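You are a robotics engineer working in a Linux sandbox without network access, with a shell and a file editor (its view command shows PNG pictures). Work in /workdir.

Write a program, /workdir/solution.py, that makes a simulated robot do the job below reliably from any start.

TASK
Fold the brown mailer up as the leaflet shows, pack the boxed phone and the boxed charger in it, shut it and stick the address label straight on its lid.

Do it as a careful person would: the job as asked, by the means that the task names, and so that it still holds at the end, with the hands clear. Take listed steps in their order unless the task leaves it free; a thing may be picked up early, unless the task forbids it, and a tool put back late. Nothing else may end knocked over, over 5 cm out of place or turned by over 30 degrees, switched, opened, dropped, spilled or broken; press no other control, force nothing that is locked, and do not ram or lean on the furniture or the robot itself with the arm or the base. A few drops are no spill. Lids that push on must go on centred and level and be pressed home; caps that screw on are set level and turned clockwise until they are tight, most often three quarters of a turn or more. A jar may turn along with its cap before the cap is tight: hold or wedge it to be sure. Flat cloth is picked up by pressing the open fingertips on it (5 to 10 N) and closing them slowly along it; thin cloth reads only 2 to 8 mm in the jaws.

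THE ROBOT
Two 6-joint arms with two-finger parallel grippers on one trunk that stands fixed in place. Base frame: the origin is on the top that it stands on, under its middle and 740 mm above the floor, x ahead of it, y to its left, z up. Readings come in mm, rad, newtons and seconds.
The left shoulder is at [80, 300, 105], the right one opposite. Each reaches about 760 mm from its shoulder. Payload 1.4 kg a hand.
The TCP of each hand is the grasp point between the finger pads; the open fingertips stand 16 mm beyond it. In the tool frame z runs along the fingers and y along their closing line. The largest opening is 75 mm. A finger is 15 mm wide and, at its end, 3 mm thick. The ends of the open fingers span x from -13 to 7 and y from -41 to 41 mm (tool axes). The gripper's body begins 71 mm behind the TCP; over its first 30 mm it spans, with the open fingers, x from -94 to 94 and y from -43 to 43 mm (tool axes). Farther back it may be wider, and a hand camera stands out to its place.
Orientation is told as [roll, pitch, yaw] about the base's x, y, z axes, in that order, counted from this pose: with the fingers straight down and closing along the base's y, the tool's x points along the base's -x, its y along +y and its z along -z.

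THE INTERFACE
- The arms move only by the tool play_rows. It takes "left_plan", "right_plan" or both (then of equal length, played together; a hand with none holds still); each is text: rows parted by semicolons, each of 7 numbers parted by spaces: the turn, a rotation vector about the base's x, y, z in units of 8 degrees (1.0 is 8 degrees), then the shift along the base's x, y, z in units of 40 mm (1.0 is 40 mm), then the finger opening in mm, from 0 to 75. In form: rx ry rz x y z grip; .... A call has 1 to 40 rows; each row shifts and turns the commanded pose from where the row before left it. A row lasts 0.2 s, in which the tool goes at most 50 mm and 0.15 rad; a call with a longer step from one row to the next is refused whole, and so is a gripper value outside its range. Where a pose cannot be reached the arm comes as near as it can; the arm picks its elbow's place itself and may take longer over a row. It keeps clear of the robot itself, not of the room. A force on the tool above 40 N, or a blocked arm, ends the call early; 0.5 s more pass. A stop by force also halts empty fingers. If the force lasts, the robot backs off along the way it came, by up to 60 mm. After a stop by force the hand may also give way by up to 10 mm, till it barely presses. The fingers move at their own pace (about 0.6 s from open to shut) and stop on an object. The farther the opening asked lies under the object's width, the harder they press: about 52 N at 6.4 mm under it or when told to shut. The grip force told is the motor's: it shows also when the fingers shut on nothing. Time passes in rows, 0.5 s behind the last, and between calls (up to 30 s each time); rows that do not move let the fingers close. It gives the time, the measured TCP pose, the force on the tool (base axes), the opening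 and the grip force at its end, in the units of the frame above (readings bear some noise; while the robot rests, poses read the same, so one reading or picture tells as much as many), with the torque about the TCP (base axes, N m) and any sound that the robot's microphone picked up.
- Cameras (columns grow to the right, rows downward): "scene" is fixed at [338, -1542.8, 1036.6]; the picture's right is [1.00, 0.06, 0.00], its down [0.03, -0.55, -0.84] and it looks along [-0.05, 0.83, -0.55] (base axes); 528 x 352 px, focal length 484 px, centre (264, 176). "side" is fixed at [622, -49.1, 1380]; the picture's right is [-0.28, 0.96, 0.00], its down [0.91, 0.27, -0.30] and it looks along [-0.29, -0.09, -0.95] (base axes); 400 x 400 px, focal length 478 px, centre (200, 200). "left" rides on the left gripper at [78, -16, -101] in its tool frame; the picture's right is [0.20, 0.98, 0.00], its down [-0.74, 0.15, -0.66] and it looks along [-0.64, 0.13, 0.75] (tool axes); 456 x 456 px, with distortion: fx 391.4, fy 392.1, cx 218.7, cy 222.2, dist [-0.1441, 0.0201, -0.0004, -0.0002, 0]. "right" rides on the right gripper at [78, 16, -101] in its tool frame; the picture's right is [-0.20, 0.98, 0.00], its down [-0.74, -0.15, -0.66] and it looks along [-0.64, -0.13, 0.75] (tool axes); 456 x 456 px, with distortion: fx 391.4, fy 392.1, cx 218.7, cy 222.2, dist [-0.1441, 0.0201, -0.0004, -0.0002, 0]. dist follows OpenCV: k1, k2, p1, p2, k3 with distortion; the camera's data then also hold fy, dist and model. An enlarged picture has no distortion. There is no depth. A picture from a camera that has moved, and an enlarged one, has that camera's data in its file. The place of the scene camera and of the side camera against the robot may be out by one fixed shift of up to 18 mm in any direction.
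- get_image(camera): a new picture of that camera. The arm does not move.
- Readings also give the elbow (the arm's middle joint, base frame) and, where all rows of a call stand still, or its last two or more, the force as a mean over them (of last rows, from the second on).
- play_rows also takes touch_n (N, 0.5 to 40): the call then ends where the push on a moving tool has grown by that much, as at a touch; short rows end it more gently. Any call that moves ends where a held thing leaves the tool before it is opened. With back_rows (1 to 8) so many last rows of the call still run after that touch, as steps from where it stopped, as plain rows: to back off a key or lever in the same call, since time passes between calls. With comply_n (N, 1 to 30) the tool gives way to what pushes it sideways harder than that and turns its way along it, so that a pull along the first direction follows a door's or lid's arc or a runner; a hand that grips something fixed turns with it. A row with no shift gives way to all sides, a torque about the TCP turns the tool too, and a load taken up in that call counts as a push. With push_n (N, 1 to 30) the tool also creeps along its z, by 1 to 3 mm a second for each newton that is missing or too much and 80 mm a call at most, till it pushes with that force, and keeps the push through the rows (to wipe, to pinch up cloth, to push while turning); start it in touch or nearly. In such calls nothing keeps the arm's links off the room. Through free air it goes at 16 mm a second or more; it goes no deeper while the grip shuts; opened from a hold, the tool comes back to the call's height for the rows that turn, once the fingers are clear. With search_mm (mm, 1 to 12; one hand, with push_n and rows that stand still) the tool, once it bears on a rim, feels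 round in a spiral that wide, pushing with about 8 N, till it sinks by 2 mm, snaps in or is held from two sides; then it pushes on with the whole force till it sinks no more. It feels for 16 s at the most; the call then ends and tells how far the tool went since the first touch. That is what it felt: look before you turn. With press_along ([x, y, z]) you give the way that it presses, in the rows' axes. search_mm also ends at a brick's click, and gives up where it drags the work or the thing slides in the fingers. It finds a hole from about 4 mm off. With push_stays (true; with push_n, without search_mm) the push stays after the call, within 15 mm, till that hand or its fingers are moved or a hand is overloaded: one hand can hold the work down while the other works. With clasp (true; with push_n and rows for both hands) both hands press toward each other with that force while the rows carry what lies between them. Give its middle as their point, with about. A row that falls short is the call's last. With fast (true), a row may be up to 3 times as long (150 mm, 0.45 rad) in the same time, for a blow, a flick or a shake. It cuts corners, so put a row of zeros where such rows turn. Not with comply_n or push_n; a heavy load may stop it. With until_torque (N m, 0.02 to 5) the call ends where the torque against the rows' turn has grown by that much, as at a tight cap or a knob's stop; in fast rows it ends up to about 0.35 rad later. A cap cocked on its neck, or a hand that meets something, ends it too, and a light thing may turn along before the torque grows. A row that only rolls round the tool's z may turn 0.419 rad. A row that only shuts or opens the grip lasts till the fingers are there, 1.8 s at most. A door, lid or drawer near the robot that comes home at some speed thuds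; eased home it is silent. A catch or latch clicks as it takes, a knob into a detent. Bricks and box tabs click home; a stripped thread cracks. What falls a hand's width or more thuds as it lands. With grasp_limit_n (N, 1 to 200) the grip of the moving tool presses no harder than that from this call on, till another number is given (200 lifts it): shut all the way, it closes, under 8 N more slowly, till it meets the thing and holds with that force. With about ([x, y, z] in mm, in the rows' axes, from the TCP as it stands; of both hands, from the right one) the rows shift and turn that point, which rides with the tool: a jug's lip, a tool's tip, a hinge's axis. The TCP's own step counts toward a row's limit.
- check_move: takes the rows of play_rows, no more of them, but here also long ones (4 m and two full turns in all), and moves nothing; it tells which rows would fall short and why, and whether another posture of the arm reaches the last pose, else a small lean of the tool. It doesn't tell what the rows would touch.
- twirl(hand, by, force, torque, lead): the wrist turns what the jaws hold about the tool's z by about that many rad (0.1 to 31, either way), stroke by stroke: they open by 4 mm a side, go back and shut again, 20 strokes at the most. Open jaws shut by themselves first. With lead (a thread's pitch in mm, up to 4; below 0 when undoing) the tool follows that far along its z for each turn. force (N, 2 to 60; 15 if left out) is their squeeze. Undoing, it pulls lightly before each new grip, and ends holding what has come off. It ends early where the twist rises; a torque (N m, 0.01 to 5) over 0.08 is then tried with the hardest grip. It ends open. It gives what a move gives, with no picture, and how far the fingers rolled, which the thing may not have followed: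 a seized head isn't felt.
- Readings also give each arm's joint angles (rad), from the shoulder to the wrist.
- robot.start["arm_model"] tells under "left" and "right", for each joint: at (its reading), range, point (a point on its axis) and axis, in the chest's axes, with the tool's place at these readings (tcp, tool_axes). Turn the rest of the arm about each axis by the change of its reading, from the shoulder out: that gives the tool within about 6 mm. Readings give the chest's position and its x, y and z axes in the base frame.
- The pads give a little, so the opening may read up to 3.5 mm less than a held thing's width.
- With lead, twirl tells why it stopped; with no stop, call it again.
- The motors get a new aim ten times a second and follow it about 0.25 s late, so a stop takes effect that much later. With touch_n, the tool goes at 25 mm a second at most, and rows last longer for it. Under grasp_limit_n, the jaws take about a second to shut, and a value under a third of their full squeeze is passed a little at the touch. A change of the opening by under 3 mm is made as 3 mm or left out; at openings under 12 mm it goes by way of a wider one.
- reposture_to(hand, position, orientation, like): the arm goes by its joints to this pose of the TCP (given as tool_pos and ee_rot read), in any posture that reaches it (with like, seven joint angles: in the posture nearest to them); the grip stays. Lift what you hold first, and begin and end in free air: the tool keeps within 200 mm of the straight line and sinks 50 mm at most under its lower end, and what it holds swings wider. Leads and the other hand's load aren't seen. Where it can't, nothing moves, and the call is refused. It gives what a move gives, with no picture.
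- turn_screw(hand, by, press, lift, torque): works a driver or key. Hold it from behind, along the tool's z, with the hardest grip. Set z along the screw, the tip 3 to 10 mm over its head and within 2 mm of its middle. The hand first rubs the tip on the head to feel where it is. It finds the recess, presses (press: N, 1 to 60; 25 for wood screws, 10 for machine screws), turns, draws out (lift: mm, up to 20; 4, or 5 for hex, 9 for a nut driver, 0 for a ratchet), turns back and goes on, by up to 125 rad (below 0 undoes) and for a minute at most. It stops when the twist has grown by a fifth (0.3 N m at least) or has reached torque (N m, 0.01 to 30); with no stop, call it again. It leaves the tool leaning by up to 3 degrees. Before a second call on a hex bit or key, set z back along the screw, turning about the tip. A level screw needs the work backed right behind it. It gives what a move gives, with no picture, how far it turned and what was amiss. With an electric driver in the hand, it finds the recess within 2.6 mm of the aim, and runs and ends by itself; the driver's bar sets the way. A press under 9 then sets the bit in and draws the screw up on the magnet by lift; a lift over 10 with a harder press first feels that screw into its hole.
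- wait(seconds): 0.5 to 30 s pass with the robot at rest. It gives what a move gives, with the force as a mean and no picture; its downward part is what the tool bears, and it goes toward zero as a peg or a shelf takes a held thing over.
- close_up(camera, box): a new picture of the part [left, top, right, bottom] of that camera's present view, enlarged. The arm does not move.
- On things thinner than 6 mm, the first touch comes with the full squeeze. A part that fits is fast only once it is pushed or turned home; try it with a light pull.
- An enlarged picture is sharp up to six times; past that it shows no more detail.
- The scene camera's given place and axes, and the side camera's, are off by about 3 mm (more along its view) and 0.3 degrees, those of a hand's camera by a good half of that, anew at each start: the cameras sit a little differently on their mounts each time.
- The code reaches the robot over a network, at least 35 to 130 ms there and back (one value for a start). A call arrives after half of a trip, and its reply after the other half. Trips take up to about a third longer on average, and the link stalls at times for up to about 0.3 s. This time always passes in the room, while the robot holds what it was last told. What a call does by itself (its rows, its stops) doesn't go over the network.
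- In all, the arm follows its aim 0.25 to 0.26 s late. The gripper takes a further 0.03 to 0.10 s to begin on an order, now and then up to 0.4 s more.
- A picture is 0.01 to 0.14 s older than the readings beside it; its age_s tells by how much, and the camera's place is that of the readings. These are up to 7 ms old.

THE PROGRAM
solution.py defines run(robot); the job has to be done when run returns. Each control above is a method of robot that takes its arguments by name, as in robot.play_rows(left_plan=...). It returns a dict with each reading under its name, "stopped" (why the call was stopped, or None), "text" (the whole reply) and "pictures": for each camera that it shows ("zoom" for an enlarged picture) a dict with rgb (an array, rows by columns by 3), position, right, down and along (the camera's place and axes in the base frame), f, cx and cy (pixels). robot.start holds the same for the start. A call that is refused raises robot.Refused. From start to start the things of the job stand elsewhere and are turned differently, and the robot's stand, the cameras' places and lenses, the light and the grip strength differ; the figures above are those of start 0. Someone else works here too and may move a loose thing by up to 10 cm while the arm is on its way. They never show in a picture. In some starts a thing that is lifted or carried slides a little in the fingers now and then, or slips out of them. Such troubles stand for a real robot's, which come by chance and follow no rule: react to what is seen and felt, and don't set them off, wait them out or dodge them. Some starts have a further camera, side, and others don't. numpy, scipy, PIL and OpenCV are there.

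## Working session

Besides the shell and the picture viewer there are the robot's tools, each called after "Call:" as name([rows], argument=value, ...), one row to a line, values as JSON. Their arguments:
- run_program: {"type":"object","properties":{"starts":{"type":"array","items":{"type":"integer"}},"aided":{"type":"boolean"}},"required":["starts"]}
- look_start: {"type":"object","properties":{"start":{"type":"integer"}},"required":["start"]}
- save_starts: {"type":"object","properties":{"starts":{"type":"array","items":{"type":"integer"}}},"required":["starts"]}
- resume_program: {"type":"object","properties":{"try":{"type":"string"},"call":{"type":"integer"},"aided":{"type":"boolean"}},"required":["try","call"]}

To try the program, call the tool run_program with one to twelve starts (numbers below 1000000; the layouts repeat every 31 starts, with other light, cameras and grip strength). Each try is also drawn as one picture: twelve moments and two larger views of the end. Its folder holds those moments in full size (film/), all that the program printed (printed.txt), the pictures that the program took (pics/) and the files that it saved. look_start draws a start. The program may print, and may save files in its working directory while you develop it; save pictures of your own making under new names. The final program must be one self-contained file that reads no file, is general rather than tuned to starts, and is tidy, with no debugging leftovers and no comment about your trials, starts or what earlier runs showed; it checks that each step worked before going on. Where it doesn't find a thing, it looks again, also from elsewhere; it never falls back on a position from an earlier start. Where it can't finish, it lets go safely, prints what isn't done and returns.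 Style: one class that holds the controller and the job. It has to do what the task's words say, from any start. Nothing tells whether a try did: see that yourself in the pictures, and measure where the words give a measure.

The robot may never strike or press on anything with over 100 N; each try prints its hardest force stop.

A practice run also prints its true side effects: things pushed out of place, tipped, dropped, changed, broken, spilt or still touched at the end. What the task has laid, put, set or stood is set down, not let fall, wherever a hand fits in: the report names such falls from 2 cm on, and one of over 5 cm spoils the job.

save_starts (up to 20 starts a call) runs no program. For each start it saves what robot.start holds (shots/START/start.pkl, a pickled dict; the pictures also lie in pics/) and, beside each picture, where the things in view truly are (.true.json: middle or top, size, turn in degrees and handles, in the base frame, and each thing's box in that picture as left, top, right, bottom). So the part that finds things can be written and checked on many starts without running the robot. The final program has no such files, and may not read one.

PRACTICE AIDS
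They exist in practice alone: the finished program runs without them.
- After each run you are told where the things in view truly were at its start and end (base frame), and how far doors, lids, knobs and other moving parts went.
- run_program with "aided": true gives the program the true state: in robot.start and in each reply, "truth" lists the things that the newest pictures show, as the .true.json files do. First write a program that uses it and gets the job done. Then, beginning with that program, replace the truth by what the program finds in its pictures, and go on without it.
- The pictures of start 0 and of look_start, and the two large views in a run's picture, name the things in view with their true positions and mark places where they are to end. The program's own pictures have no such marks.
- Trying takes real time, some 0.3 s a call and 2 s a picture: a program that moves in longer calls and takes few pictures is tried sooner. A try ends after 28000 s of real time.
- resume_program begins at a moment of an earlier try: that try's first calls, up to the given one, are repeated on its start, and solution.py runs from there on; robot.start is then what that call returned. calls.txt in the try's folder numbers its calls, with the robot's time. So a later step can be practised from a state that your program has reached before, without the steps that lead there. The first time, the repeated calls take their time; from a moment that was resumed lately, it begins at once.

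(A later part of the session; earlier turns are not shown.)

```bash
cd /workdir && cat src/e_find.py src/e_look.py
```

```text
    # ---------------------------------------------------------------- finding things

    def find_blank(self, view):
        """Take the flat blank to be where a view shows it, and return whether it does."""
        self.box = flat_pose(250, 0, 0)
        for xs, ys, yaws, span in ((range(-120, 140, 20), range(-480, 500, 20), range(0, 360, 8), 16),
                                   (range(-18, 19, 6), range(-18, 19, 6), range(-8, 9, 2), 6)):
            motions = self.box @ flat_pose(*grid(xs, ys, yaws).T) @ inverse(self.box)
            self.box = self.search([view], lambda _: self.mailer_outline(view, self.box, {}), motions, span) @ self.box
        support = self.support([view], lambda _: self.mailer_outline(view, self.box, {}), 6)
        return len(support) > 100 and support.mean() > 0.5

    def sight(self, view, reaches):
        """The mailer's pose in a camera's frame, and the weights that its six numbers deserve."""
        seen = inverse(view.eye) @ self.box
        spread = (3, 3, 3, 12, 12, 12) if view.camera in HANDS else (0.4, 0.4, 1, 12, 12, 12)
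        change, information = self.fit(
            [view], lambda _, change: self.mailer_outline(view, view.eye @ from_six(change) @ seen, self.folds),
            spread, reaches)
        seen = from_six(change) @ seen
        support = self.support([view], lambda _: self.mailer_outline(view, view.eye @ seen, self.folds))
        doubt = np.linalg.inv(information + 1e-4 * np.eye(6)) + np.diag(np.repeat((0.1, 0.6), 3) ** 2)
        return seen, np.linalg.cholesky(np.linalg.inv(doubt)).T * (len(support) > 40 and support.mean() > 0.6)

    def calibrate(self, views, reaches):
        """Find the errors of the arms and the cameras, and the mailer's pose, that agree best with the views."""
        sights = [self.sight(view, reaches) for view in views]
        box, doubts = self.box, [DOUBTS[kind] for _, kind in self.errors]

        def misses(numbers):
            self.box = box @ flat_pose(*numbers[:3])
            self.errors = dict(zip(self.errors, numbers[3:].reshape(-1, 6)))
            shifts = [rotate(eye_of(self.cameras[name]), self.errors[name, 'fixed camera'][3:])
                      for name in self.fixed_cameras]
            seen = [weights @ six_numbers(inverse(self.eye(view)) @ self.box @ inverse(place))
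                    for view, (place, weights) in zip(views, sights)]
            return np.concatenate([*[miss / (1 + miss @ miss / 20) ** 0.25 for miss in seen], numbers[:3] / 100,
                                   numbers[3:] / np.ravel(doubts), (shifts[0] - shifts[-1]) / 6])

        misses(least_squares(misses, np.concatenate([(0, 0, 0), *self.errors.values()]), max_nfev=6).x)
        for view in views:
            view.eye = self.eye(view)
        return [view for view, (_, weights) in zip(views, sights) if weights.any()]

    def viewpoints(self, hand, points, count):
        """Unlike postures well over the table, in which a hand's camera sees many of some points."""
        x, y, z, camera, lean, roll = self.random.uniform((-100, -330, 95, 0, -45, -50), (230, 330, 240, 360, 40, 50),
                                                          (30000, 6)).T
        poses = tip_pose(tool_axes(camera, lean, roll), self.box[:3, 3] + vec(x, y, z))
        poses = poses[(self.solve(hand, poses)[1] > 10) & (norm(poses[:, :2, 3] - self.arms[hand].foot[:2]) > 240)][:2000]
        poses = poses[self.trouble(hand, poses, self.surroundings(), 0, self.balls_now(OTHER[hand]), 10) == 0]
        local = apply(inverse(poses @ self.hand_camera[hand]), points)
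        x, y = np.moveaxis(local[..., :2] / np.maximum(local[..., 2:], 1), -1, 0)
        worth = np.minimum(0.7, ((abs(x) < 0.52) & (y > -0.52) & (y < 0.3) & (local[..., 2] < 550)).mean(1))
        joints, chosen, unlike = self.solve(hand, poses)[0], [], np.full(len(poses), 3.0)
        for _ in range(count):
            chosen.append(np.argmax(worth ** 1.5 * unlike))
            unlike = np.minimum(unlike, norm((joints - joints[chosen[-1]]) * (2, 2, 2, 1.5, 1.5, 0.5)))
        return poses[sorted(chosen, key=lambda k: joints[k, 5])]

    def find_edge(self, views, ends, way, distances):
        """How far from a line, in the given direction, the views show an edge of the table; None if they don't."""
        way = vec(*way, 0)
        far = self.search(views, lambda _: self.edge_outline(*ends), shift(np.outer(distances, way)), 6)[:3, 3] @ way

        def outline(_, change=(0,)):
            return self.edge_outline(*(ends + (far + change[0]) * way[:2]))

        far += self.fit(views, outline, [10], (8, 4))[0][0]
        support = self.support(views, outline, 8)
        return far if len(support) > 15 and support.mean() > 0.6 else None

    def find_table(self, views):
        """Find the table's front edge, and its left end, where the wall stands."""
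        self.edge = self.find_edge(views, [(0, -650), (0, self.wall)], (1, 0), range(250, 600, 4)) or self.edge
        self.wall = self.find_edge(views, [(min(self.edge, 600), 0), (-50, 0)], (0, 1), range(400, 1000, 4)) or self.wall

    def find_thing(self, name, views, near=None):
        """Look for a thing on the whole table, or near a pose. Returns whether the views show it."""
        frame = WORLD if near is None else near
        sweeps = [(range(40, 460, 12), range(-850, 620, 12), range(0, 360, 18), 9) if near is None else
                  (range(-130, 131, 10), range(-130, 131, 10), range(0, 360, 12), 8),
                  (range(-12, 13, 3), range(-12, 13, 3), range(-16, 17, 4), 4)]
        for xs, ys, yaws, span in sweeps:
            motions = frame @ flat_pose(*grid(xs, ys, yaws).T) @ inverse(frame)
            frame = self.search(views, lambda _: self.thing_outline(name, frame, 16), motions, span) @ frame
        frame = frame @ flat_pose(*self.fit(
            views, lambda _, change: self.thing_outline(name, frame @ flat_pose(*change)), (6, 6, 6), (6, 3))[0])
        support = self.support(views, lambda _: self.thing_outline(name, frame), 3)
        found = len(support) > 30 and support.mean() > 0.65
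        if found:
            self.things[name] = frame
            if name == 'label':
                self.things['feeder'] = frame @ shift((-LABEL_ON_FEEDER, 0, 0))
        return found

    def survey(self):
        """Find the blank, learn the arms' and the cameras' errors from it, and find the table's edge and the things."""
        views = [self.view(camera, picture) for camera, picture in self.cameras.items()]
        require(any(self.find_blank(view) for view in views if view.camera not in HANDS), 'the mailer was not found')
        points = self.mailer_points()[::6]
        self.find_table(views)
        for hand in HANDS:
            self.park(hand, points)
        close = [self.zoom(camera, points) for camera in self.fixed_cameras]
        for hand in HANDS:
            for viewpoint in self.viewpoints(hand, points, 8):
                self.travel(hand, viewpoint, 0)
                close.append(self.snap(hand))
            self.park(hand, points)
        self.calibrate(close, (30, 20, 12, 6, 3))
        self.calibrate(close, (10, 5, 3))
        views += [self.snap(camera) for camera in self.fixed_cameras]
        for view in views:
            view.eye = self.eye(view)
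        self.find_table(views + close)
        for name in LOOKS:
            self.find_thing(name, [view for view in views if view.camera not in HANDS])

    # ---------------------------------------------------------------- keeping track of the mailer

    def state(self):
        """The mailer's place, its turn and its folds as one row of numbers."""
        return np.r_[self.box[:2, 3], yaw_of(self.box), [self.folds[name] for name in HINGES]]

    def silhouettes(self, view, states):
        """The pixels of a view's tones that the mailer covers, for each of some states."""
        boxes, folds = unpack(states)
        faces = [self.project(view, apply(boxes @ panel, vec(*np.transpose(PANELS[name][3]), z)))[0]
                 for name, panel in panel_poses(folds).items() for z in (0, CARD)]
        for corners in zip(*[np.int32(4 * face - 6) for face in faces]):
            mask = np.zeros(view.tone.shape, np.uint8)
            for face in corners:
                cv2.fillPoly(mask, [face], 1, shift=4)
            yield mask

    def learn_tone(self, view):
        """Note a camera's tone of card, and return where its view has that tone on other things than the mailer."""
        mask = next(self.silhouettes(view, self.state()[None]))
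        tones = view.tone[(mask > 0) & np.isfinite(view.tone)]
        if len(tones) > 100:
            self.tones[view.camera] = np.median(tones)
        alike = (abs(view.tone - self.tones[view.camera]) < 0.8) & (cv2.dilate(mask, np.ones((5, 5))) == 0)
        return Record(camera=view.camera, focal=view.focal, centre=view.centre, alike=alike)

    def card_map(self, view):
        """The area of card that each pixel shows; below zero for other things, and zero where it can't be told."""
        tone = view.tone - self.tones[view.camera]
        card = np.float32(np.nan_to_num(np.clip(np.minimum(5 * tone + 3, 4 - 2 * tone), -1, 1)))
        for old in self.backdrop:
            if old.camera == view.camera:
                scale = view.focal / old.focal
                warp = np.c_[np.diag(scale), (view.centre - 1.5 - scale * (old.centre - 1.5)) / 4]
                card[(cv2.warpAffine(np.float32(old.alike), warp, card.shape[::-1]) > 0.1) & (card > 0)] = 0
        feeder = self.things.get('feeder', self.box)
        if norm((feeder - view.eye)[:2, 3]) < norm((self.box - view.eye)[:2, 3]):
            corners = apply(feeder, grid((-0.55, 0.85), (-0.55, 0.55), (0, 1)) * SIZES['feeder'])
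            hull = cv2.convexHull(np.int32(self.project(view, corners)[0] / 4))
            card = np.maximum(card, cv2.fillConvexPoly(np.full_like(card, -1), hull, 0))
        size = 4 * norm((self.box - view.eye)[:3, 3]) / view.focal.mean()
        return cv2.GaussianBlur(card, (0, 0), 2.5 / size) * size ** 2

    def overlap(self, view, card, states):
        """How much card the mailer covers in a view, for each of some states."""
        return np.array([cv2.mean(card, mask)[0] * cv2.countNonZero(mask) for mask in self.silhouettes(view, states)])

    def inner_edges(self, view, state):
        """The length of a state's edges of card before card that a view shows, less those that it fails to show."""
        outline = self.mailer_outline(view, *unpack(state))
        strength, pixels, outward = self.contrast(view, outline, (-1.5, 0, 1.5), 2.0)
        seen = np.isfinite(strength.max(1))
        spots = pixels[seen] / norm(outward).mean()
        lengths = 9 / np.exp(-cdist(spots, spots, 'sqeuclidean') / 25).sum(1) * (outline.shade[seen] > 0)
        return lengths @ (np.clip(strength[seen].max(1), 0, 1) - 0.5)

    def evolve(self, score, states, loose, count=70):
        """The state with the highest score, by differential evolution of the loose parts of some states."""
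        states = np.clip(states, LEAST, MOST)
        states = states[np.argsort(-score(states))[:count]]
        scores, random = score(states), self.random
        for _ in range(count):
            leaders = states[random.choice(np.argsort(-scores)[:count // 6], count)]
            steps = leaders - states + random.permutation(states) - random.permutation(states)
            steps *= random.uniform(0.4, 0.9, (count, 1)) * (
                random.random(steps.shape) < random.uniform(0.2, 1.2, (count, 1)))
            trials = np.clip(states + steps + loose * random.normal(0, 0.4, steps.shape), LEAST, MOST)
            gains = score(trials) - scores
            states[gains > 0], scores = trials[gains > 0], scores + np.maximum(gains, 0)
        return states[scores.argmax()]

    def track(self, views, expected, touched):
        """Find the mailer's state in some views, and return whether they show it well.

        The silhouettes give most of it, and the inner edges the panels that stand before other card.
        """
        free = np.array([True] * 3 + [name not in self.fast for name in HINGES])
        loose = free & ([True] * 3 + [name in (*touched, 'lid', 'flap') for name in HINGES])
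        stiffness, cards = np.r_[5, 5, 5, np.where(loose, 20, 70)[3:]], [self.card_map(view) for view in views]
        axes = np.eye(len(free))

        def score(states):
            covered = sum(self.overlap(view, card, states) for view, card in zip(views, cards))
            return covered - np.sqrt(abs(states - expected)) @ stiffness

        wild, old = self.random.random((2, 700, 1))
        states = np.where(loose & (old < 0.3), np.r_[expected[:3], self.last_seen[3:]], expected)
        states += self.random.normal(0, 35 - 23 * axes[2], states.shape) * (self.random.random(states.shape) < wild * loose)
        state = self.evolve(score, states, loose)
        for axis in np.vstack([axes[free]] * 2):
            states = np.clip(state + np.outer(np.arange(-14, 15) * abs(np.arange(-14, 15)) / 2, axis), LEAST, MOST)
            state = states[score(states).argmax()]
        for axis in axes[3:][loose[3:]]:
            states = np.unique(np.clip(state + np.outer(np.arange(-180, 180, 4), axis), LEAST, MOST), axis=0)
            scores = score(states)
            state = max((scores[k] + 6 * sum(self.inner_edges(view, states[k]) for view in views), *states[k])
                        for k in np.flatnonzero(scores > scores.max() - 400))[1:]

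        def outline(view, change=np.zeros(free.sum())):
            return self.mailer_outline(view, *unpack(state + change @ axes[free]))

        state = np.clip(state + self.fit(views, outline, (1.5 + 1.5 * loose)[free], (4, 2.5))[0] @ axes[free], LEAST, MOST)
        self.box, self.folds = unpack(state)
        pixels, support = self.project(views[0], self.mailer_points())[0], self.support(views, outline, 3)
        self.quality = len(support), support.mean()
        within = ((pixels > 0) & (pixels < views[0].colour.shape[1::-1])).all(1).mean()
        return len(support) > 60 and support.mean() > 0.6

    def in_place(self):
        """Whether the mailer still lies where it was last seen."""
        view = self.zoom(self.fixed_cameras[0], self.mailer_points()[::6], 100)
        return self.moved_by(view) < 1500

    def moved_by(self, view):
        shifts = grid(*[(0, -15, 15, -40, 40, -80, 80)] * 2) @ np.eye(2, len(LEAST))
        covered = self.overlap(view, np.maximum(self.card_map(view), 0), self.state() + shifts)
        return covered.max() - covered[0]

    def look(self):
        points = self.mailer_points()[::6]
        for hand in HANDS:
            self.park(hand, points)
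        views = [self.zoom(camera, points) for camera in self.fixed_cameras]

    def look_at(self, name, hand):
        views = [self.snap(hand)]
```

```bash
cd /workdir && cat src/f_place.py
```

```text
    # ---------------------------------------------------------------- choosing a way and a place

    def overhang(self, at, targets, margin):
        """The cost of a stop below the table's top that isn't well beyond its edge."""
        return short_of(apply(targets, at.point)[..., 0] - self.edge, margin + 11) ** 2 / 4 * (at.place[2] < 0)

    def screen(self, option, hand, boxes, margin):
        """Roughly what a way would cost a hand with the mailer at each of many poses."""
        worst, hold = np.zeros(len(boxes)), option.hold

        def judge(hand, at, choices, costs, skip):
            live = np.flatnonzero(worst < HOPELESS)
            targets = boxes[live, None] @ choices
            costs = costs + short_of(self.solve(hand, targets)[1], margin) ** 2
            best = targets[np.arange(len(live)), costs.argmin(1)]
            costs = costs.min(1) + self.overhang(at, best, margin)
            hopeful = costs < HOPELESS
            blocks = self.surroundings(boxes[live[hopeful]], at.folds, {*PANELS} - {'lid', 'flap'} | {*skip})
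            balls = self.balls_at(hand, best[hopeful], at.opening)[:, 5::2]
            costs[hopeful] += (short_of(gaps(balls, blocks), margin - 6) ** 2).sum(-1) / 4
            worst[live] = np.maximum(worst[live], costs)

        for at in option.stops[2::2] + option.stops[:2]:
            turns = np.unique(np.vstack([(0, 0, 0), np.diag(at.give), -np.diag(at.give)]), axis=0)
            judge(hand, at, tip_pose(at.axes @ rotation(turns), at.place, at.point), turns.any(1), option.skip)
        if hold:
            axes = hold.axes[::1 + 4 * (len(hold.axes) > 40)]
            judge(OTHER[hand], stop(hold.spot, None, folds=option.stops[hold.start].folds), tip_pose(axes, hold.spot),
                  (3 + hold.force) * (1 + axes[:, 2, 2]), hold.skip)
        return worst + option.cost

    def plan(self, hand, stops, skip, box, margin):
        """The poses of a hand's stops, each turned from its wished axes no more than it must be, and their costs."""
        poses, costs = [], []
        for at in stops:
            blocks, change = self.surroundings(box, at.folds, skip), np.zeros(3)
            turns = np.unique(grid(*[(-1, 0, 1)] * 3) * np.minimum(at.give, 20), axis=0)
            for size in (0, 1, 0.7, 0.35, 0.15):
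                changes = change + size * turns[:None if size else 1]
                targets = box @ tip_pose(at.axes @ rotation(changes), at.place, at.point)
                cost = (self.trouble(hand, targets, blocks, at.opening, None, margin)
                        + ((changes / np.maximum(at.give, 1e-6)) ** 2).sum(1))
                change = changes[cost.argmin()]
                if cost.min() < 0.05:
                    break
            poses.append(targets[cost.argmin()])
            costs.append(cost.min() + self.overhang(at, poses[-1], margin))
        return np.array(poses), np.array(costs)

    def plan_hold(self, task, margin):
        """The other hand's pose that holds the mailer best and is clear of the work, and its cost."""
        hold, hand = task.way.hold, OTHER[task.hand]
        offsets = np.unique(grid((-1, 0, 1), (-1, -0.5, 0, 0.5, 1), [0]) * hold.play, axis=0)
        poses = task.box @ tip_pose(hold.axes[:, None], hold.spot + offsets).reshape(-1, 4, 4)
        costs = np.add.outer((3 + hold.force) * (1 + hold.axes[:, 2, 2]), (norm(offsets) / 35) ** 2).ravel()
        costs += (short_of(self.solve(hand, poses)[1], margin + 3) ** 2
                  + short_of(self.solve(hand, backed(poses, 60))[1], 3) ** 2
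                  + short_of(self.edge - apply(poses, TIP)[:, 0], 20 * bool(hold.force)) ** 2)
        worst = np.zeros(len(poses))
        for k in range(hold.start, len(task.poses)):
            live = np.argsort(costs + worst)[:max(40, 400 >> k - hold.start)]
            poses, costs, worst, at = poses[live], costs[live], worst[live], task.way.stops[k]
            blocks = self.surroundings(task.box, at.folds, hold.skip)
            busy = self.balls_at(task.hand, task.poses[k], at.opening)
            flanks = short_of(gaps(self.balls_at(hand, poses)[:, 8:22], blocks), 14) ** 2
            worst = np.maximum(worst, self.trouble(hand, poses, blocks, 0, busy, margin) + flanks.sum(-1) / 40)
        best = np.argmin(costs + worst)
        return poses[best], costs[best] + worst[best]

    def best_task(self, ways, box, margin):
        """The cheapest of some ways with the mailer at a pose, planned for both hands."""
        options = [(option, hand) for option in ways for hand in option.hands]
        rough = [min(self.screen(*option, box[None], margin + more)[0] for more in (0, 3)) for option in options]
        best = Record(cost=np.inf)
        for k in np.argsort(rough)[:4]:
            if rough[k] < min(HOPELESS, best.cost - 1):
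                option, hand = options[k]
                poses, costs = self.plan(hand, option.stops, option.skip, box, margin)
                task = Record(way=option, hand=hand, box=box, poses=poses, hold=None, cost=option.cost + costs.max())
                if option.hold and task.cost < HOPELESS:
                    task.hold, cost = self.plan_hold(task, margin)
                    task.cost += cost
                best = min(best, task, key=lambda task: task.cost)
        return best

    def outlook(self, ways, boxes, margin):
        return np.min([self.screen(option, hand, boxes, margin) for option in ways for hand in option.hands]
                      + [np.full(len(boxes), np.inf)], 0)

    def leeway(self, boxes):
        """How far the mailer at each pose is from the things around it, and from tipping over the table's edge."""
        points = self.mailer_points(WORLD)[::3]
        stands = [block(shift(foot), (-50, -50, 8), (50, 50, 400)) for foot in (
            (0, 0, 0), *[self.arms[hand].foot for hand in HANDS])]
        low = vec(*np.moveaxis(apply(boxes, points), -1, 0), 0)
        return np.min([gaps(low, np.array(self.room_blocks()[5:])).min(-1),
                       gaps(low[:, points[:, 2] > 12], np.array(stands)).min(-1, initial=99),
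                       self.edge - 40 - apply(boxes, points.mean(0))[:, 0],
                       self.edge - 65 * ('phone' in self.packed) - boxes[:, 0, 3]], 0)

    def places(self, yaws):
        """Poses where the mailer may lie, turned by these angles; the first is the present one. Also their leeway."""
        x, y, yaw = grid(np.arange(-195, 200, 15), np.arange(-540, 541, 30), yaws).T
        boxes = flat_pose(x + self.box[0, 3], y + self.box[1, 3], yaw + yaw_of(self.box))
        order = np.argsort(norm(vec(x, y, yaw)))
        within = (boxes[order, 0, 3] > 205) & (abs(boxes[order, 1, 3]) < 420) & (boxes[order, 0, 3] < self.edge)
        boxes = boxes[order[within | (order == order[0])]]
        leeway = np.concatenate([self.leeway(part) for part in np.array_split(boxes, 20)])
        free = leeway > min(3, leeway[0] - 1)
        return boxes[free], leeway[free]

    def pinchable(self):
        return self.folds['front'] > 50 and self.folds['lid'] < 25

    def grips(self):
        """Ways to take the mailer along, each with its hands' poses in the mailer's frame.

        One hand pinches the front wall once that stands. Else one presses on the mailer, or two where it is to turn.
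        """
        if self.pinchable():
            side, along, lean = grid(SIDES, (-25, 25, 55), (0, 14, 28)).T
            poses = tip_pose(tool_axes(90 * side, lean), vec(66.4 + 35 * cos(self.folds['front']), side * along, 36.5))
            return [{hand: grip} for hand in HANDS for grip in poses]
        all_axes, left = tool_axes(*grid(range(0, 360, 45), (0, 16, 32)).T), np.sign(self.box[1, 1])
        if self.folds['lid'] > 80:
            return [{hand: tip_pose(axes, vec(0, 0, 72))} for hand in HANDS for axes in all_axes]
        return [{hand: tip_pose(axes, vec(x, 125 * left * OUTWARD[hand] * (len(hands) - 1), 8)) for hand in hands}
                for hands in [*zip(HANDS), *[HANDS] * (self.folds['back'] < 20)] for x in (-40, 40) for axes in all_axes]

    def carries(self):
        """Where the mailer can be brought, at what cost, and a function that brings it to one of these places."""
        boxes, leeway = self.places(range(-180, 180, 10) if self.pinchable() else range(-50, 51, 10))
        count, yaws = len(boxes), yaw_of(boxes)
        spots = vec(boxes[:, 0, 3] / 15, boxes[:, 1, 3] / 30, 5.73 * cos(yaws), 5.73 * sin(yaws))
        first, second = cKDTree(spots).query_pairs(1.75, output_type='ndarray').T
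        lengths = (norm(spots[first] - spots[second]) / (12 if self.pinchable() else 4)
                   + (short_of(leeway[first] + leeway[second], 36) / 25) ** 2)
        blocks = self.surroundings(boxes, skip=set(PANELS) - ({'lid', 'flap'} if self.folds['lid'] < 80 else {'floor'}))
        grips, edges = [None, *self.grips()], []
        for layer, hands in enumerate(grips[1:], 1):
            able = np.ones(count, bool)
            for hand, grip in hands.items():
                able &= (self.solve(hand, boxes @ grip)[1] > 6) & (self.solve(hand, boxes @ backed(grip, 45))[1] > 2)
                able[able] = gaps(self.balls_at(hand, boxes[able] @ grip)[:, 5::2], blocks[able]).min(-1) > 8
                able &= apply(boxes @ grip, TIP)[:, 0] < self.edge - 25 + 130 * self.pinchable()
            turning = self.pinchable() or len(hands) > 1
            both, here = able[first] & able[second] & (turning | (abs(yaws[first] - yaws[second]) < 1)), np.flatnonzero(able)
            edges += [vec(count * layer + first[both], count * layer + second[both], lengths[both]),
                      vec(here, count * layer + here, 3.5 + len(hands) / 2 + 2 * grip[2, 2])]
        starts, ends, lengths = np.concatenate(edges).T
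        graph = csr_matrix((lengths, (starts.astype(int), ends.astype(int))), (count * len(grips),) * 2)
        costs, before = dijkstra(graph, False, 0, return_predecessors=True)

        def bring(node):
            path = [node]
            while path[0]:
                path.insert(0, before[path[0]])
            for layer, nodes in groupby(path, lambda node: node // count):
                if layer and not self.carry(grips[layer], boxes[np.array([*nodes]) % count]):
                    break

        return boxes, costs[:count] + (short_of(leeway, 20) / 10) ** 2, bring

    def find_place(self, ways, later, limit):
        """A function that brings the mailer to where a step and those after it go best; None if none beats `limit`."""
        boxes, costs, bring = self.carries()
        nodes, own = np.flatnonzero(costs[1:] < limit) + 1, np.full(len(boxes), np.inf)
        own[nodes] = self.outlook(ways, boxes[nodes], 9)
        nodes = np.flatnonzero(own < HOPELESS)
        costs[nodes] += self.prospect(later, boxes[nodes], 9)
        hopes, best = costs + own, None
        for _ in range(25):
            node = hopes.argmin()
            if hopes[node] > limit - 1:
                break
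            cost = self.best_task(ways, boxes[node], 8).cost
            if cost < HOPELESS and cost + costs[node] < limit:
                best, limit = partial(bring, node), cost + costs[node]
            unlike = norm(vec(*(boxes - boxes[node])[:, :2, 3].T / 40, wrap(yaw_of(boxes) - yaw_of(boxes[node])) / 14))
            hopes += np.clip(cost - own[node], 0, 20) * np.exp(-unlike ** 2)
            hopes[node] = np.inf
        return best

    def prospect(self, later, boxes, margin):
        """What it costs that later steps go badly, or not at all, with the mailer at each pose."""
        return sum(np.minimum(step.weight, self.outlook(step.ways(), boxes, margin) / 2) for step in later)

    # ---------------------------------------------------------------- doing a task

    def make_room(self, hand, poses, blocks=None):
        """Park the other hand clear of where this one is about to go."""
        balls = self.balls_at(hand, np.array([self.tool(hand), *poses]), 40).reshape(-1, 4)
        self.park(OTHER[hand], self.mailer_points()[::12], blocks, balls)

    def set_hold(self, task):
        """Bring the other hand to its hold; the push is raised in steps, since it overshoots."""
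        hand, force = OTHER[task.hand], task.way.hold.force
        self.travel(hand, backed(task.hold, 60), 0)
        require(self.move(hand, task.hold, step=10), 'the holding hand was stopped')
        for push in range(min(force, 7), force + 1, 7) if force else ():
            if not self.press(hand, push, 5):
                self.press(hand, push / 2)
                break
            if norm(self.force(hand)) > 23:
                break

    def lift_hold(self, task):
        if task.way.hold and norm((self.tool(OTHER[task.hand]) - task.hold)[:3, 3]) < 40:
            self.withdraw(OTHER[task.hand], 60)

    def follow(self, task):
        """Take a hand through its stops. Where it is stopped before its way out, it goes back the way it came."""
        hand, stops, hold = task.hand, task.way.stops[:task.way.until], task.way.hold
        if hold and not hold.start:
            self.make_room(OTHER[hand], [backed(task.hold, 60), task.hold])
            self.set_hold(task)
        else:
            self.make_room(hand, task.poses)
        self.travel(hand, task.poses[0], stops[0].opening)
        first, openings = 1, [at.opening for at in stops]
        for end, at in enumerate(stops[1:], 2):
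            if not (at.firm or at.then or end == len(stops) or stops[end].firm):
                continue
            poses, grips = task.poses[first:end], openings[first:end]
            arrived = self.strain(hand, poses[0], at.firm, grips) if at.firm else self.move(hand, *poses, grip=grips, step=8)
            reached = first + norm((poses - self.tool(hand))[:, :3, 3]).argmin()
            if not arrived and hold and f'({OTHER[hand]} hand)' in self.reading['text']:
                self.anchor(OTHER[hand])
                self.press(OTHER[hand], hold.force / 2, 5)
                arrived = self.move(hand, *task.poses[reached:end], grip=openings[reached:end], step=8)
            if not arrived:
                way_out = slice(reached - 1, None, -1)
                if end == len(stops):
                    way_out = slice(reached, None)
                    self.lift_hold(task)
                self.move(hand, *task.poses[way_out], grip=openings[way_out], step=8)
                break
            if at.then:
                at.then(task)
            first = end
        if end == len(stops):
            self.folds.update(task.way.result)
        self.lift_hold(task)

    def pause(self, seconds):
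        return lambda task: self.wait(seconds)

    def carry(self, grips, boxes):
        """Slide the mailer through poses by some hands' grips, and return whether it came to the last."""
        for hand, grip in grips.items():
            if hand == next(iter(grips)):
                self.make_room(hand, boxes[::2] @ grip, self.surroundings(boxes[::2]).reshape(-1, 4, 4))
            self.travel(hand, self.box @ backed(grip, 45), 40 * self.pinchable())
        poses = np.array([self.box, *boxes[1:]]) @ grip
        if all(self.move(hand, self.box @ grip) for hand, grip in grips.items()):
            if self.pinchable():
                self.move(hand, grip=0)
                self.move(hand, *raised(poses, 7), poses[-1], step=9)
            else:
                pressed = {'push_n': 11, 'press_along': [0, 0, -1], 'step': 5, 'both': len(grips) > 1}
                self.move(hand, *poses[[0] * 7], *poses, **pressed)
                self.nudge(hand, self.lag(hand) * (1, 1, 0), rest=2, **pressed)
            box = self.tool(hand) @ inverse(grip)
            self.box = flat_pose(*box[:2, 3], yaw_of(box))
        for hand in grips:
            self.move(hand, grip=30 * self.pinchable())
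            self.withdraw(hand, 50)
        self.look()
        return norm((self.box - boxes[-1])[:2, 3]) < 20 and abs(wrap(yaw_of(self.box) - yaw_of(boxes[-1]))) < 10
```

```bash
cd /workdir && cat src/g_fold.py src/h_job.py
```

```text
    # ---------------------------------------------------------------- folding

    def riding(self, name, folds, place, axes, give, **more):
        """A stop that is given in the flat blank's frame and rides with a panel."""
        panel = panel_poses({**self.folds, **folds})[name]
        return stop(apply(panel, place), panel[:3, :3] @ axes, give, folds, **more)

    def bear(self, end, task):
        """Press a leaning wall nearly flat and keep it there, so that it springs back to upright."""
        for _ in range(14):
            force = rotate(inverse(self.box), self.force(task.hand))
            tip = apply(inverse(self.box), self.tip(task.hand)) + GIVE_PER_N * force
            angle = bearing(vec(end * tip[0] - 66.4, tip[2] - CARD / 2))
            if angle > 153 or norm(force) > 34:
                break
            along, across = vec(end * cos(angle), 0, sin(angle)), vec(-end * sin(angle), 0, cos(angle))
            ahead = min(7, 160 - angle) * across + np.clip(force @ along / 2, -4, 4) * along
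            if not self.nudge(task.hand, rotate(self.box, ahead), step=4):
                break
        self.wait(10)

    def front_ways(self):
        """Hook a fingertip under the front wall, where it hangs over the table's edge, and raise it."""
        for side, y in product(SIDES, (-80, -45, 45, 80)):
            def at(place, angle):
                return stop(place, tool_axes(180, 0.3 * angle - 35, side * (45 - 0.1 * angle)), (10, 10, 10),
                            {'front': angle}, point=(6, 0, 16))
            stops = [at(place, 0) for place in ((160, y, 30), (150, y, -15), (116, y, -15))]
            stops += [at(wall_point(1, a, 48, y) - (14 * sin(a), 0, 1.5), a) for a in range(0, 121, 20)]
            stops[-1].then = self.pause(2)
            stops += [at(wall_point(1, 80, 60, y, 12), 68), at(wall_point(1, 70, 85, y, 25), 68)]
            yield way(stops, FRONT, brace((-20, y / 2, 7), (25, 60)), abs(y) / 60, {'front': 62})

    def back_ways(self):
        """Hook a fingertip under the flap, where it hangs over the table's edge, and raise lid and back wall as one.

        A lid that has given way at its own crease stands clear, and the fingertip goes under the wall itself.
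        """
        radius, aside = (224, 57) if self.folds['lid'] < 35 else (44, 82)
        for side, lean in product(SIDES, (0, 15, 30)):
            def at(place, angle):
                return stop(place, pitched_axes(side, lean, -56), (10, 10, 10), {'back': angle})
            y = -side * aside
            stops = [at((-66.4 - radius - out, y, z), 0) for out, z in ((58, 28), (48, -15), (0, -15))]
            stops += [at(wall_point(-1, a, radius, y, 2), a) for a in range(5, 111, 15)]
            stops[-1].then = self.pause(3)
            stops += [at(wall_point(-1, 85, radius, y, 5), 85), at(wall_point(-1, 65, radius + 10, y, 40), 62)]
            yield way(stops, BACK, LID_BRACE, lean / 20, {'back': 62})

    def crease_ways(self, end):
        """Fold a raised wall far over from its outer face."""
        name, radius = WALLS[end], 55 - 5 * end
        for side, lean, y in product(SIDES, (0, 20), (-25, 25)):
            def at(angle, behind, fold=90):
                return stop(wall_point(end, angle, radius, y, behind), pitched_axes(side, lean, 52 * end), (10, 12, 12),
                            {name: min(angle, fold)})
            start = self.folds[name]
            stops = [at(start + 10, 45, start), *[at(angle, -2) for angle in np.linspace(start, 135, 5)]]
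            stops[-1].then, stops[-1].folds[name] = partial(self.bear, end), 120 + 30 * end
            stops += [at(130, 2), at(105, 2), at(80, 2), at(80, 30)]
            touched, hold = (FRONT, brace((-22, y, 7), (8, 30))) if end > 0 else (BACK, LID_BRACE)
            yield way(stops, touched, hold, lean / 20, dict(zip(touched, (92, -38, -38, -28))))

    def ear_ways(self, end, side):
        """Push an ear round from its outer face, far beyond square."""
        name = (WALLS[end] + ' ear', side)
        start = min(0, self.folds[name])

        def at(angle, radius=50, height=None, behind=4, fold=None, **more):
            height = height or np.interp(angle, (60, 130), (16, 24))
            place = apply(panel_poses({WALLS[end]: 90, name: angle})[name],
                          (end * (66.4 + height), side * (104.8 + radius), -behind))
            return stop(place, rolled_axes(20, side * np.interp(fold or angle, (60, 130), (52, 25))), (10, 15, 20), **more)

        stops = [at(start, 60, 70, 32), at(start, behind=28), *map(at, np.linspace(start, 150, 8)[:-1]),
                 at(150, firm=15, then=self.pause(10)), at(125), at(100), at(80, 50, 75, fold=130)]
        yield way(stops, [name], brace((10, -40 * side, 7), (20, 30)), result={name: 90})

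    def side_ways(self, side):
        """Raise a side from beyond the table's edge, and roll its inner wall down with one finger on each wall."""
        walls = [(part, side) for part in ('outer', 'rim', 'inner')]

        def at(x, y, z, roll=54, **more):
            return stop((x, side * y, z), rolled_axes(25, side * roll), (0, 12 + roll / 7, 0), **more)

        def around(inner, outer, **more):
            return astride(*[vec(15, side * y, z) for y, z in (inner, outer)], rolled_axes(25, 0), **more)

        stops = [at(end * x, 94, z) for end in SIDES for x, z in ((54, 82), (52, 53), (28, 51), (26, 82))]
        stops += [at(-42, 265, 30), at(-42, 260, -12), at(-42, 212, -12)]
        stops += [at(min(15, 1.2 * a - 42), 108.2 + 103 * cos(a) - 14 * sin(a) * (a < 60), 1.5 + 103 * sin(a))
                  for a in (10, 30, 50, 70, 88)]
        if self.folds['outer', side] > 25:
            stops = [around((130, 135), (180, 80)), around((100, 115), (150, 60))]
        stops += [around(*pair, firm=15) for pair in (
            ((84, 94), (124, 54)), ((72, 78), (115, 44)), ((69, 62), (112, 40)), ((73, 48), (112, 35)),
            ((80, 34), (112, 28)), ((84, 15), (112, 14)))]
        stops += [at(15, 103, 21, 0, opening=17, firm=1), at(15, 105.5, 29, 0, opening=8, firm=1),
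                  at(15, 105, 34, 0, opening=24, firm=1, then=self.latch), at(15, 105, 95, 0, opening=30)]
        yield way(stops, walls + [('front ear', side), ('back ear', side)], brace((10, -40 * side, 7), (20, 30)),
                  result=dict(zip(walls, (90, 81, 99))))

    def roll(self, side, task):
        self.follow(task)
        self.packed += [side] * ('click' in self.heard)

    def latch(self, task):
        """Stroke the double wall downward in a light grip until its tabs click."""
        hand, start = task.hand, self.aim[task.hand]
        for squeeze, lift in ((4, 0), (2, 0), (3, 4), (1, 0), (7, 4), (2, 0)):
            if 'click' in self.heard:
                break
            self.move(hand, grip=0, rest=6, grasp_limit_n=squeeze)
            self.move(hand, raised(start, lift), raised(start, -20), step=2)
            self.move(hand, grip=18, rest=2, grasp_limit_n=200)
            self.move(hand, start, step=6)

    def flap_ways(self):
        """Pinch the flap from its end and turn it far over."""
        start, lid = self.folds['flap'], self.folds['lid']
        for side, slant in product(SIDES, (65, 50)):
            axes = axes_along(vec(cos(slant), -side * sin(slant), 0), vec(sin(slant), side * cos(slant), 0))

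            def at(angle, opening=0, back=0, then=None):
                return self.riding('flap', {'flap': angle, 'lid': lid - angle / 10},
                                   (-273, 45 * side, 1.5) - back * axes[:, 2], axes,
                                   (10, 15, 10) if back else (0, 5, 0), opening=opening, then=then)
            stops = [at(start, 36, 70), at(start, 36), *map(at, np.linspace(start, 122, 8)[:-1]),
                     at(122, then=self.pause(10)), at(105), at(88), at(70), at(70, 30), at(70, 30, 62)]
            yield way(stops, ['flap', 'lid'], brace((20, -55 * side, 7), (10, 15)), (65 - slant) / 15, {'flap': 70})

    def wing_ways(self, side):
        """Push a wing round with one finger, and nip it nearly flat against the lid with the other behind the lid."""
        name = ('wing', side)
        for camera, slant in product(SIDES, (80, 62)):
            axes = axes_along(vec(cos(slant), -side * sin(slant), 0), camera * vec(sin(slant), side * cos(slant), 0))

            def at(out, height, opening=60, tilt=8, sway=0, **more):
                place = (np.interp(out, (-20, 20), (-195, -168)), side * (96.4 + out), height - opening / 2)
                return self.riding('lid', {'lid': self.folds['lid'] + sway}, place, rotation((side * tilt, 0, 0)) @ axes,
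                                   (6, 8, 0), opening=opening, **more)

            stops = [at(85, -22), at(40, -18), at(35, 14, sway=8, firm=12), at(24, 27, sway=8, firm=12), at(10, 37, sway=4)]
            if self.folds[name] > 45:
                stops = [at(70, 36)]
            stops += [at(-12, 37), at(-32, 28, 40, 4), at(-36, 6, 12, 0, firm=1, then=self.pause(4)),
                      at(-36, 68, 75, 6), at(25, 68, 75, 12), at(55, 68, 75, 16)]
            yield way(stops, [name, 'lid'], brace((-20, 0, 7), (20, 40)), (80 - slant) / 18, {name: 92})

    def shut_ways(self):
        """Curl the flap in between the open fingers and press the lid down, with the other hand behind the mailer.

        A lid that stands open is creased first. The fingertip then bears on the root of the flap and toward the
        lid's crease, which holds the mailer down.
        """
        start, flap = 90 - self.folds['lid'], self.folds['flap']
        for side, lean in product(SIDES, (0, 14, 28)):
            def over(rise, above=2, short=8, then=None):
                pitch = np.interp(rise, (20, 110), (-5, -20))
                place = flap_point(rise, flap, 14, above, short) - 14 * vec(cos(pitch), 0, -sin(pitch))
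                return stop(place, pitched_axes(side, lean, pitch), (8, 15, 15), {'lid': 90 - rise}, 28, then=then)

            def around(rise, curl=120, above=0, slope=None, opening=None, **more):
                first = lid_point(rise, 32, 1.5 + above)
                span = flap_point(rise, curl, 36) - first
                if slope is not None:
                    span = (opening or norm(span)) * vec(cos(slope), 0, sin(slope))
                return astride(first, first + span, pitched_axes(side, lean, 0), folds={'lid': 90 - rise}, **more)

            crease = [over(start, 30, 0), *map(over, np.linspace(start, 14, 8)[:-1]), over(14, then=self.pause(6)),
                      over(26), over(40), over(52, 25)] * (start > 65)
            rest = 51 if crease else start
            stops = [*crease, around(rest, above=25, slope=rest - 48, opening=75)]
            stops += [around(rise, curl, firm=25) for rise, curl in ((38, flap), (37, 92), (34, 120), (26, 120), (19, 120))]
            stops += [around(17, slope=-15, firm=1), around(10, slope=5, firm=25),
                      around(1, slope=5, firm=25, then=lambda task: self.press(task.hand, 8, 6)),
                      around(1, above=40, slope=5)]
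            hold = brace((-70, 0, 36), (0, 40), pitched_axes(*grid(SIDES, (0, 20, 35), [-35]).T), 0, ['back'], len(crease))
            yield way(stops, ['front', *LID], hold, lean / 12, {'lid': 39} if crease else {'lid': 90, 'flap': 90},
                      until=len(crease) or None)

    # ---------------------------------------------------------------- packing and labelling

    def best_grasp(self, name, hand, grasps, opening, offsets):
        """Which of some grasps on a thing suits a hand best, also when shifted by each offset, and its cost.

        The earlier grasps are preferred.
        """
        poses = self.things[name] @ shift([(0, 0, 0), *offsets])[:, None] @ grasps
        costs = self.trouble(hand, poses, np.array(self.room_blocks([name])), opening, margin=4).max(0)
        costs += np.arange(len(grasps)) / 4
        return grasps[costs.argmin()], costs.min()

    def pack_ways(self, name):
        """Set a boxed thing across the mailer's floor, or on the phone."""
        base, width = CARD + SIZES['phone'][2] * (name != 'phone'), SIZES[name][1]
        for hand, lean in product(HANDS, (0, -10, 10, -20, 20, 30)):
            along, end = grid((10, 0, 20, -10), SIDES).T
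            grasps = tip_pose(tool_axes(90 - 90 * end, lean), vec(along * end, 0, 5))
            grasp, cost = self.best_grasp(name, hand, grasps, 75, [(0, 0, 55)])
            along = abs(apply(grasp, TIP)[0]) * np.sign(apply(grasp, TIP)[0] * grasp[0, 0])
            for side in SIDES[:2 * (cost < GOOD)]:
                def at(height, give, opening=width - 6, then=None):
                    return stop((5, side * (along + 5), height), tool_axes(90 * side, lean), give,
                                opening=opening, then=then)
                stops = [at(95, (10, 12, 0)), at(62, (4, 6, 0)), at(base + 8, (0, 0, 0), then=partial(self.set_down, name)),
                         at(base + 28, (2, 3, 0), width + 12), at(80, (10, 12, 0), width + 12)]
                yield way(stops, cost=cost + abs(lean) / 14, hands=[hand], grasp=grasp)

    def pick_up(self, name, task):
        """Take a boxed thing by its long sides, and return whether it is held."""
        hand, grasp, width = task.hand, task.way.grasp, SIZES[name][1]
        for _ in range(3):
            goal = self.things[name] @ grasp
            above = raised(backed(goal, 25), 25)
            self.make_room(hand, [above])
            self.travel(hand, above, 75)
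            self.look_at(name, hand)
            if norm((self.things[name] @ grasp - goal)[:3, 3]) < 12:
                break
        goal = self.things[name] @ grasp
        if self.move(hand, backed(goal, 25), goal, step=8) and self.strain(hand, goal, 8, within=1.5):
            self.move(hand, grip=width - 6, rest=2)
        held = abs(self.opening(hand) - width + 1) < 4
        self.move(hand, backed(goal, 25), raised(above, 10), grip=None if held else 75, step=8)
        if held:
            ends = np.outer(np.linspace(-0.5, 0.5, 5), (SIZES[name][0] - width / 2, 0, 0)) + (0, 0, 9)
            self.load[hand] = vec(*apply(inverse(grasp), ends).T, width / 2)
            del self.things[name]
        return held

    def set_down(self, name, task):
        self.move(task.hand, rest=3, push_n=3, press_along=[0, 0, -1])
        if abs(self.opening(task.hand) - SIZES[name][1] + 1) < 4:
            self.packed.append(name)
        self.move(task.hand, grip=SIZES[name][1] + 12)
        self.load[task.hand] = self.load[task.hand][:0]

    def pack(self, name, task):
        if self.pick_up(name, task):
            self.follow(task)

    def label_ways(self):
        """Lay the label on the lid from the end that the fingers hold; the other hand sticks it down."""
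        for hand, side, slant in product(HANDS, SIDES, (0, 20)):
            def grasp(tilt, height):
                axes = rotation((0, 0, -side * slant)) @ axes_along(vec(0, side * cos(tilt), -sin(tilt)), (-1, 0, 0))
                return tip_pose(axes, vec(36, -16 * side, height), (0, 0, 16))

            grasps = np.array([grasp(tilt, 73) for tilt in range(25, 50, 5)])
            taken, cost = self.best_grasp('label', hand, grasps, 26, [(25, -25 * side, 5), PEEL[-1]])
            for tilt, yaw in product((28, 40), (0, 180)[:2 * (cost < 2 * GOOD)]):
                frame = flat_pose(0, LABEL_ASIDE, yaw) @ shift((0, 0, 66))

                def at(x, y, z, give=(0, 0, 0), **more):
                    target = frame @ shift((x, -side * y, z)) @ grasp(tilt, 6)
                    return stop(apply(target, TIP), target[:3, :3], give, **more)

                hang = 46 * sin(tilt)
                stops = [at(0, 0, 75, (15, 15, 15)), at(0, 0, hang + 8, firm=8), at(0, 0, hang - 8, firm=8),
                         at(0, 2, 0, firm=8, then=self.stick), at(0, 2, 5, opening=12, firm=1),
                         at(24, 32, 11, opening=12, firm=1), at(24, 32, 35, (10, 10, 10), opening=12)]
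                hold = brace(apply(frame, (-18, 8 * side, 4)), (6, 6), force=5, skip=['lid'], start=3)
                yield way(stops, ['lid'], hold, cost + tilt / 14 - 2 + slant / 20, hands=[hand], grasp=taken)

    def stick(self, task):
        self.set_hold(task)
        self.packed.append('label')
        self.load[task.hand] = self.load[task.hand][:0]

    def label(self, task):
        """Pinch the label where it overhangs the feeder, peel it off, and lay it on."""
        hand, grasp = task.hand, task.way.grasp
        aside = shift(vec(25, np.copysign(25, grasp[1, 3]), 5)) @ grasp
        self.make_room(hand, [self.things['label'] @ aside])
        self.travel(hand, self.things['label'] @ aside, 30)
        self.look_at('label', hand)
        frame = self.things.pop('label')
        self.move(hand, frame @ grasp, step=6)
        self.strain(hand, frame @ grasp, 8, within=1)
        self.move(hand, grip=0, rest=2)
        self.move(hand, *frame @ shift(PEEL) @ grasp, step=4)
        self.load[hand] = vec(*apply(inverse(grasp), [(-20, 0, 70), (15, 0, 70)]).T, 38)
        self.follow(task)

    def rub_ways(self):
        """Press the label down from end to end."""
        for camera, lean in product(range(0, 360, 90), (0, 20)):
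            stops = [stop((x, LABEL_ASIDE, z), tool_axes(camera, lean), (0, 10, 25), opening=30 * (camera % 180 == 0))
                     for x in range(-36, 37, 18) for z in (76, 59, 76)]
            stops[-1].then = lambda task: self.packed.append('rubbed')
            yield way([stop(stops[0].place + (0, 0, 30), stops[0].axes, (10, 10, 25)), *stops], ['lid'],
                      cost=lean / 10 + camera % 180 / 45)

    # ---------------------------------------------------------------- the job

    def stages(self):
        """The steps in their order; those of one stage are best done with the mailer in one place."""
        def step(name, ways, done, run=self.follow, weight=5):
            return Record(name=name, ways=lambda: list(ways()), done=done, run=run, weight=weight)

        def fold(name, ways, hinge, least, weight=5):
            return step(name, ways, lambda: self.folds[hinge] > least, weight=weight)

        yield [fold('raise the front wall', self.front_ways, 'front', 50)]
        yield [fold('raise the back wall', self.back_ways, 'back', 45),
               *[fold(f'crease the {WALLS[end]} wall', partial(self.crease_ways, end), WALLS[end], 81, 3 + 2 * end)
                 for end in (-1, 1)]]
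        boxes, costs, _ = self.carries()
        for side in sorted(SIDES, key=lambda side: min(costs + self.outlook([*self.side_ways(side)], boxes, 9))):
            yield [*[fold('fold an ear in', partial(self.ear_ways, end, side), (WALLS[end] + ' ear', side), 75)
                     for end in SIDES],
                   step('roll a side wall in', partial(self.side_ways, side), partial(self.packed.count, side),
                        partial(self.roll, side), 9)]
        yield [fold('fold the flap', self.flap_ways, 'flap', 55),
               *[fold('fold a wing', partial(self.wing_ways, side), ('wing', side), 80) for side in SIDES]]
        yield [*[step(f'pack the {name}', partial(self.pack_ways, name), partial(self.packed.count, name),
                      partial(self.pack, name), 9) for name in ('phone', 'charger')],
               fold('shut the lid', self.shut_ways, 'lid', 82, 12),
               step('stick the label on', self.label_ways, partial(self.packed.count, 'label'), self.label, 20),
               step('press the label down', self.rub_ways, partial(self.packed.count, 'rubbed'), weight=0)]

    def carry_out(self, step, later):
        """Do a step until it is seen to be done, moving the mailer first where that helps."""
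        tries, moves = 0, 0
        while not step.done():
            require(tries < 4, 'it failed four times')
            ways = step.ways()
            task = self.best_task(ways, self.box, 5)
            cost = task.cost + np.sum(self.prospect(later, self.box[None], 5))
            bring = cost > GOOD * (1 + moves) and moves < 5 and self.find_place(ways, later, min(cost, 2 * HOPELESS))
            if bring:
                moves += 1
                bring()
                continue
            require(task.cost < HOPELESS, 'the arms find no way to do it')
            tries += 1
            self.heard = ''
            step.run(task)
            self.look()

    def work(self):
        self.survey()
        for stage in self.stages():
            for k, step in enumerate(stage):
                self.carry_out(step, [later for later in stage[k + 1:] if not later.done()])
```

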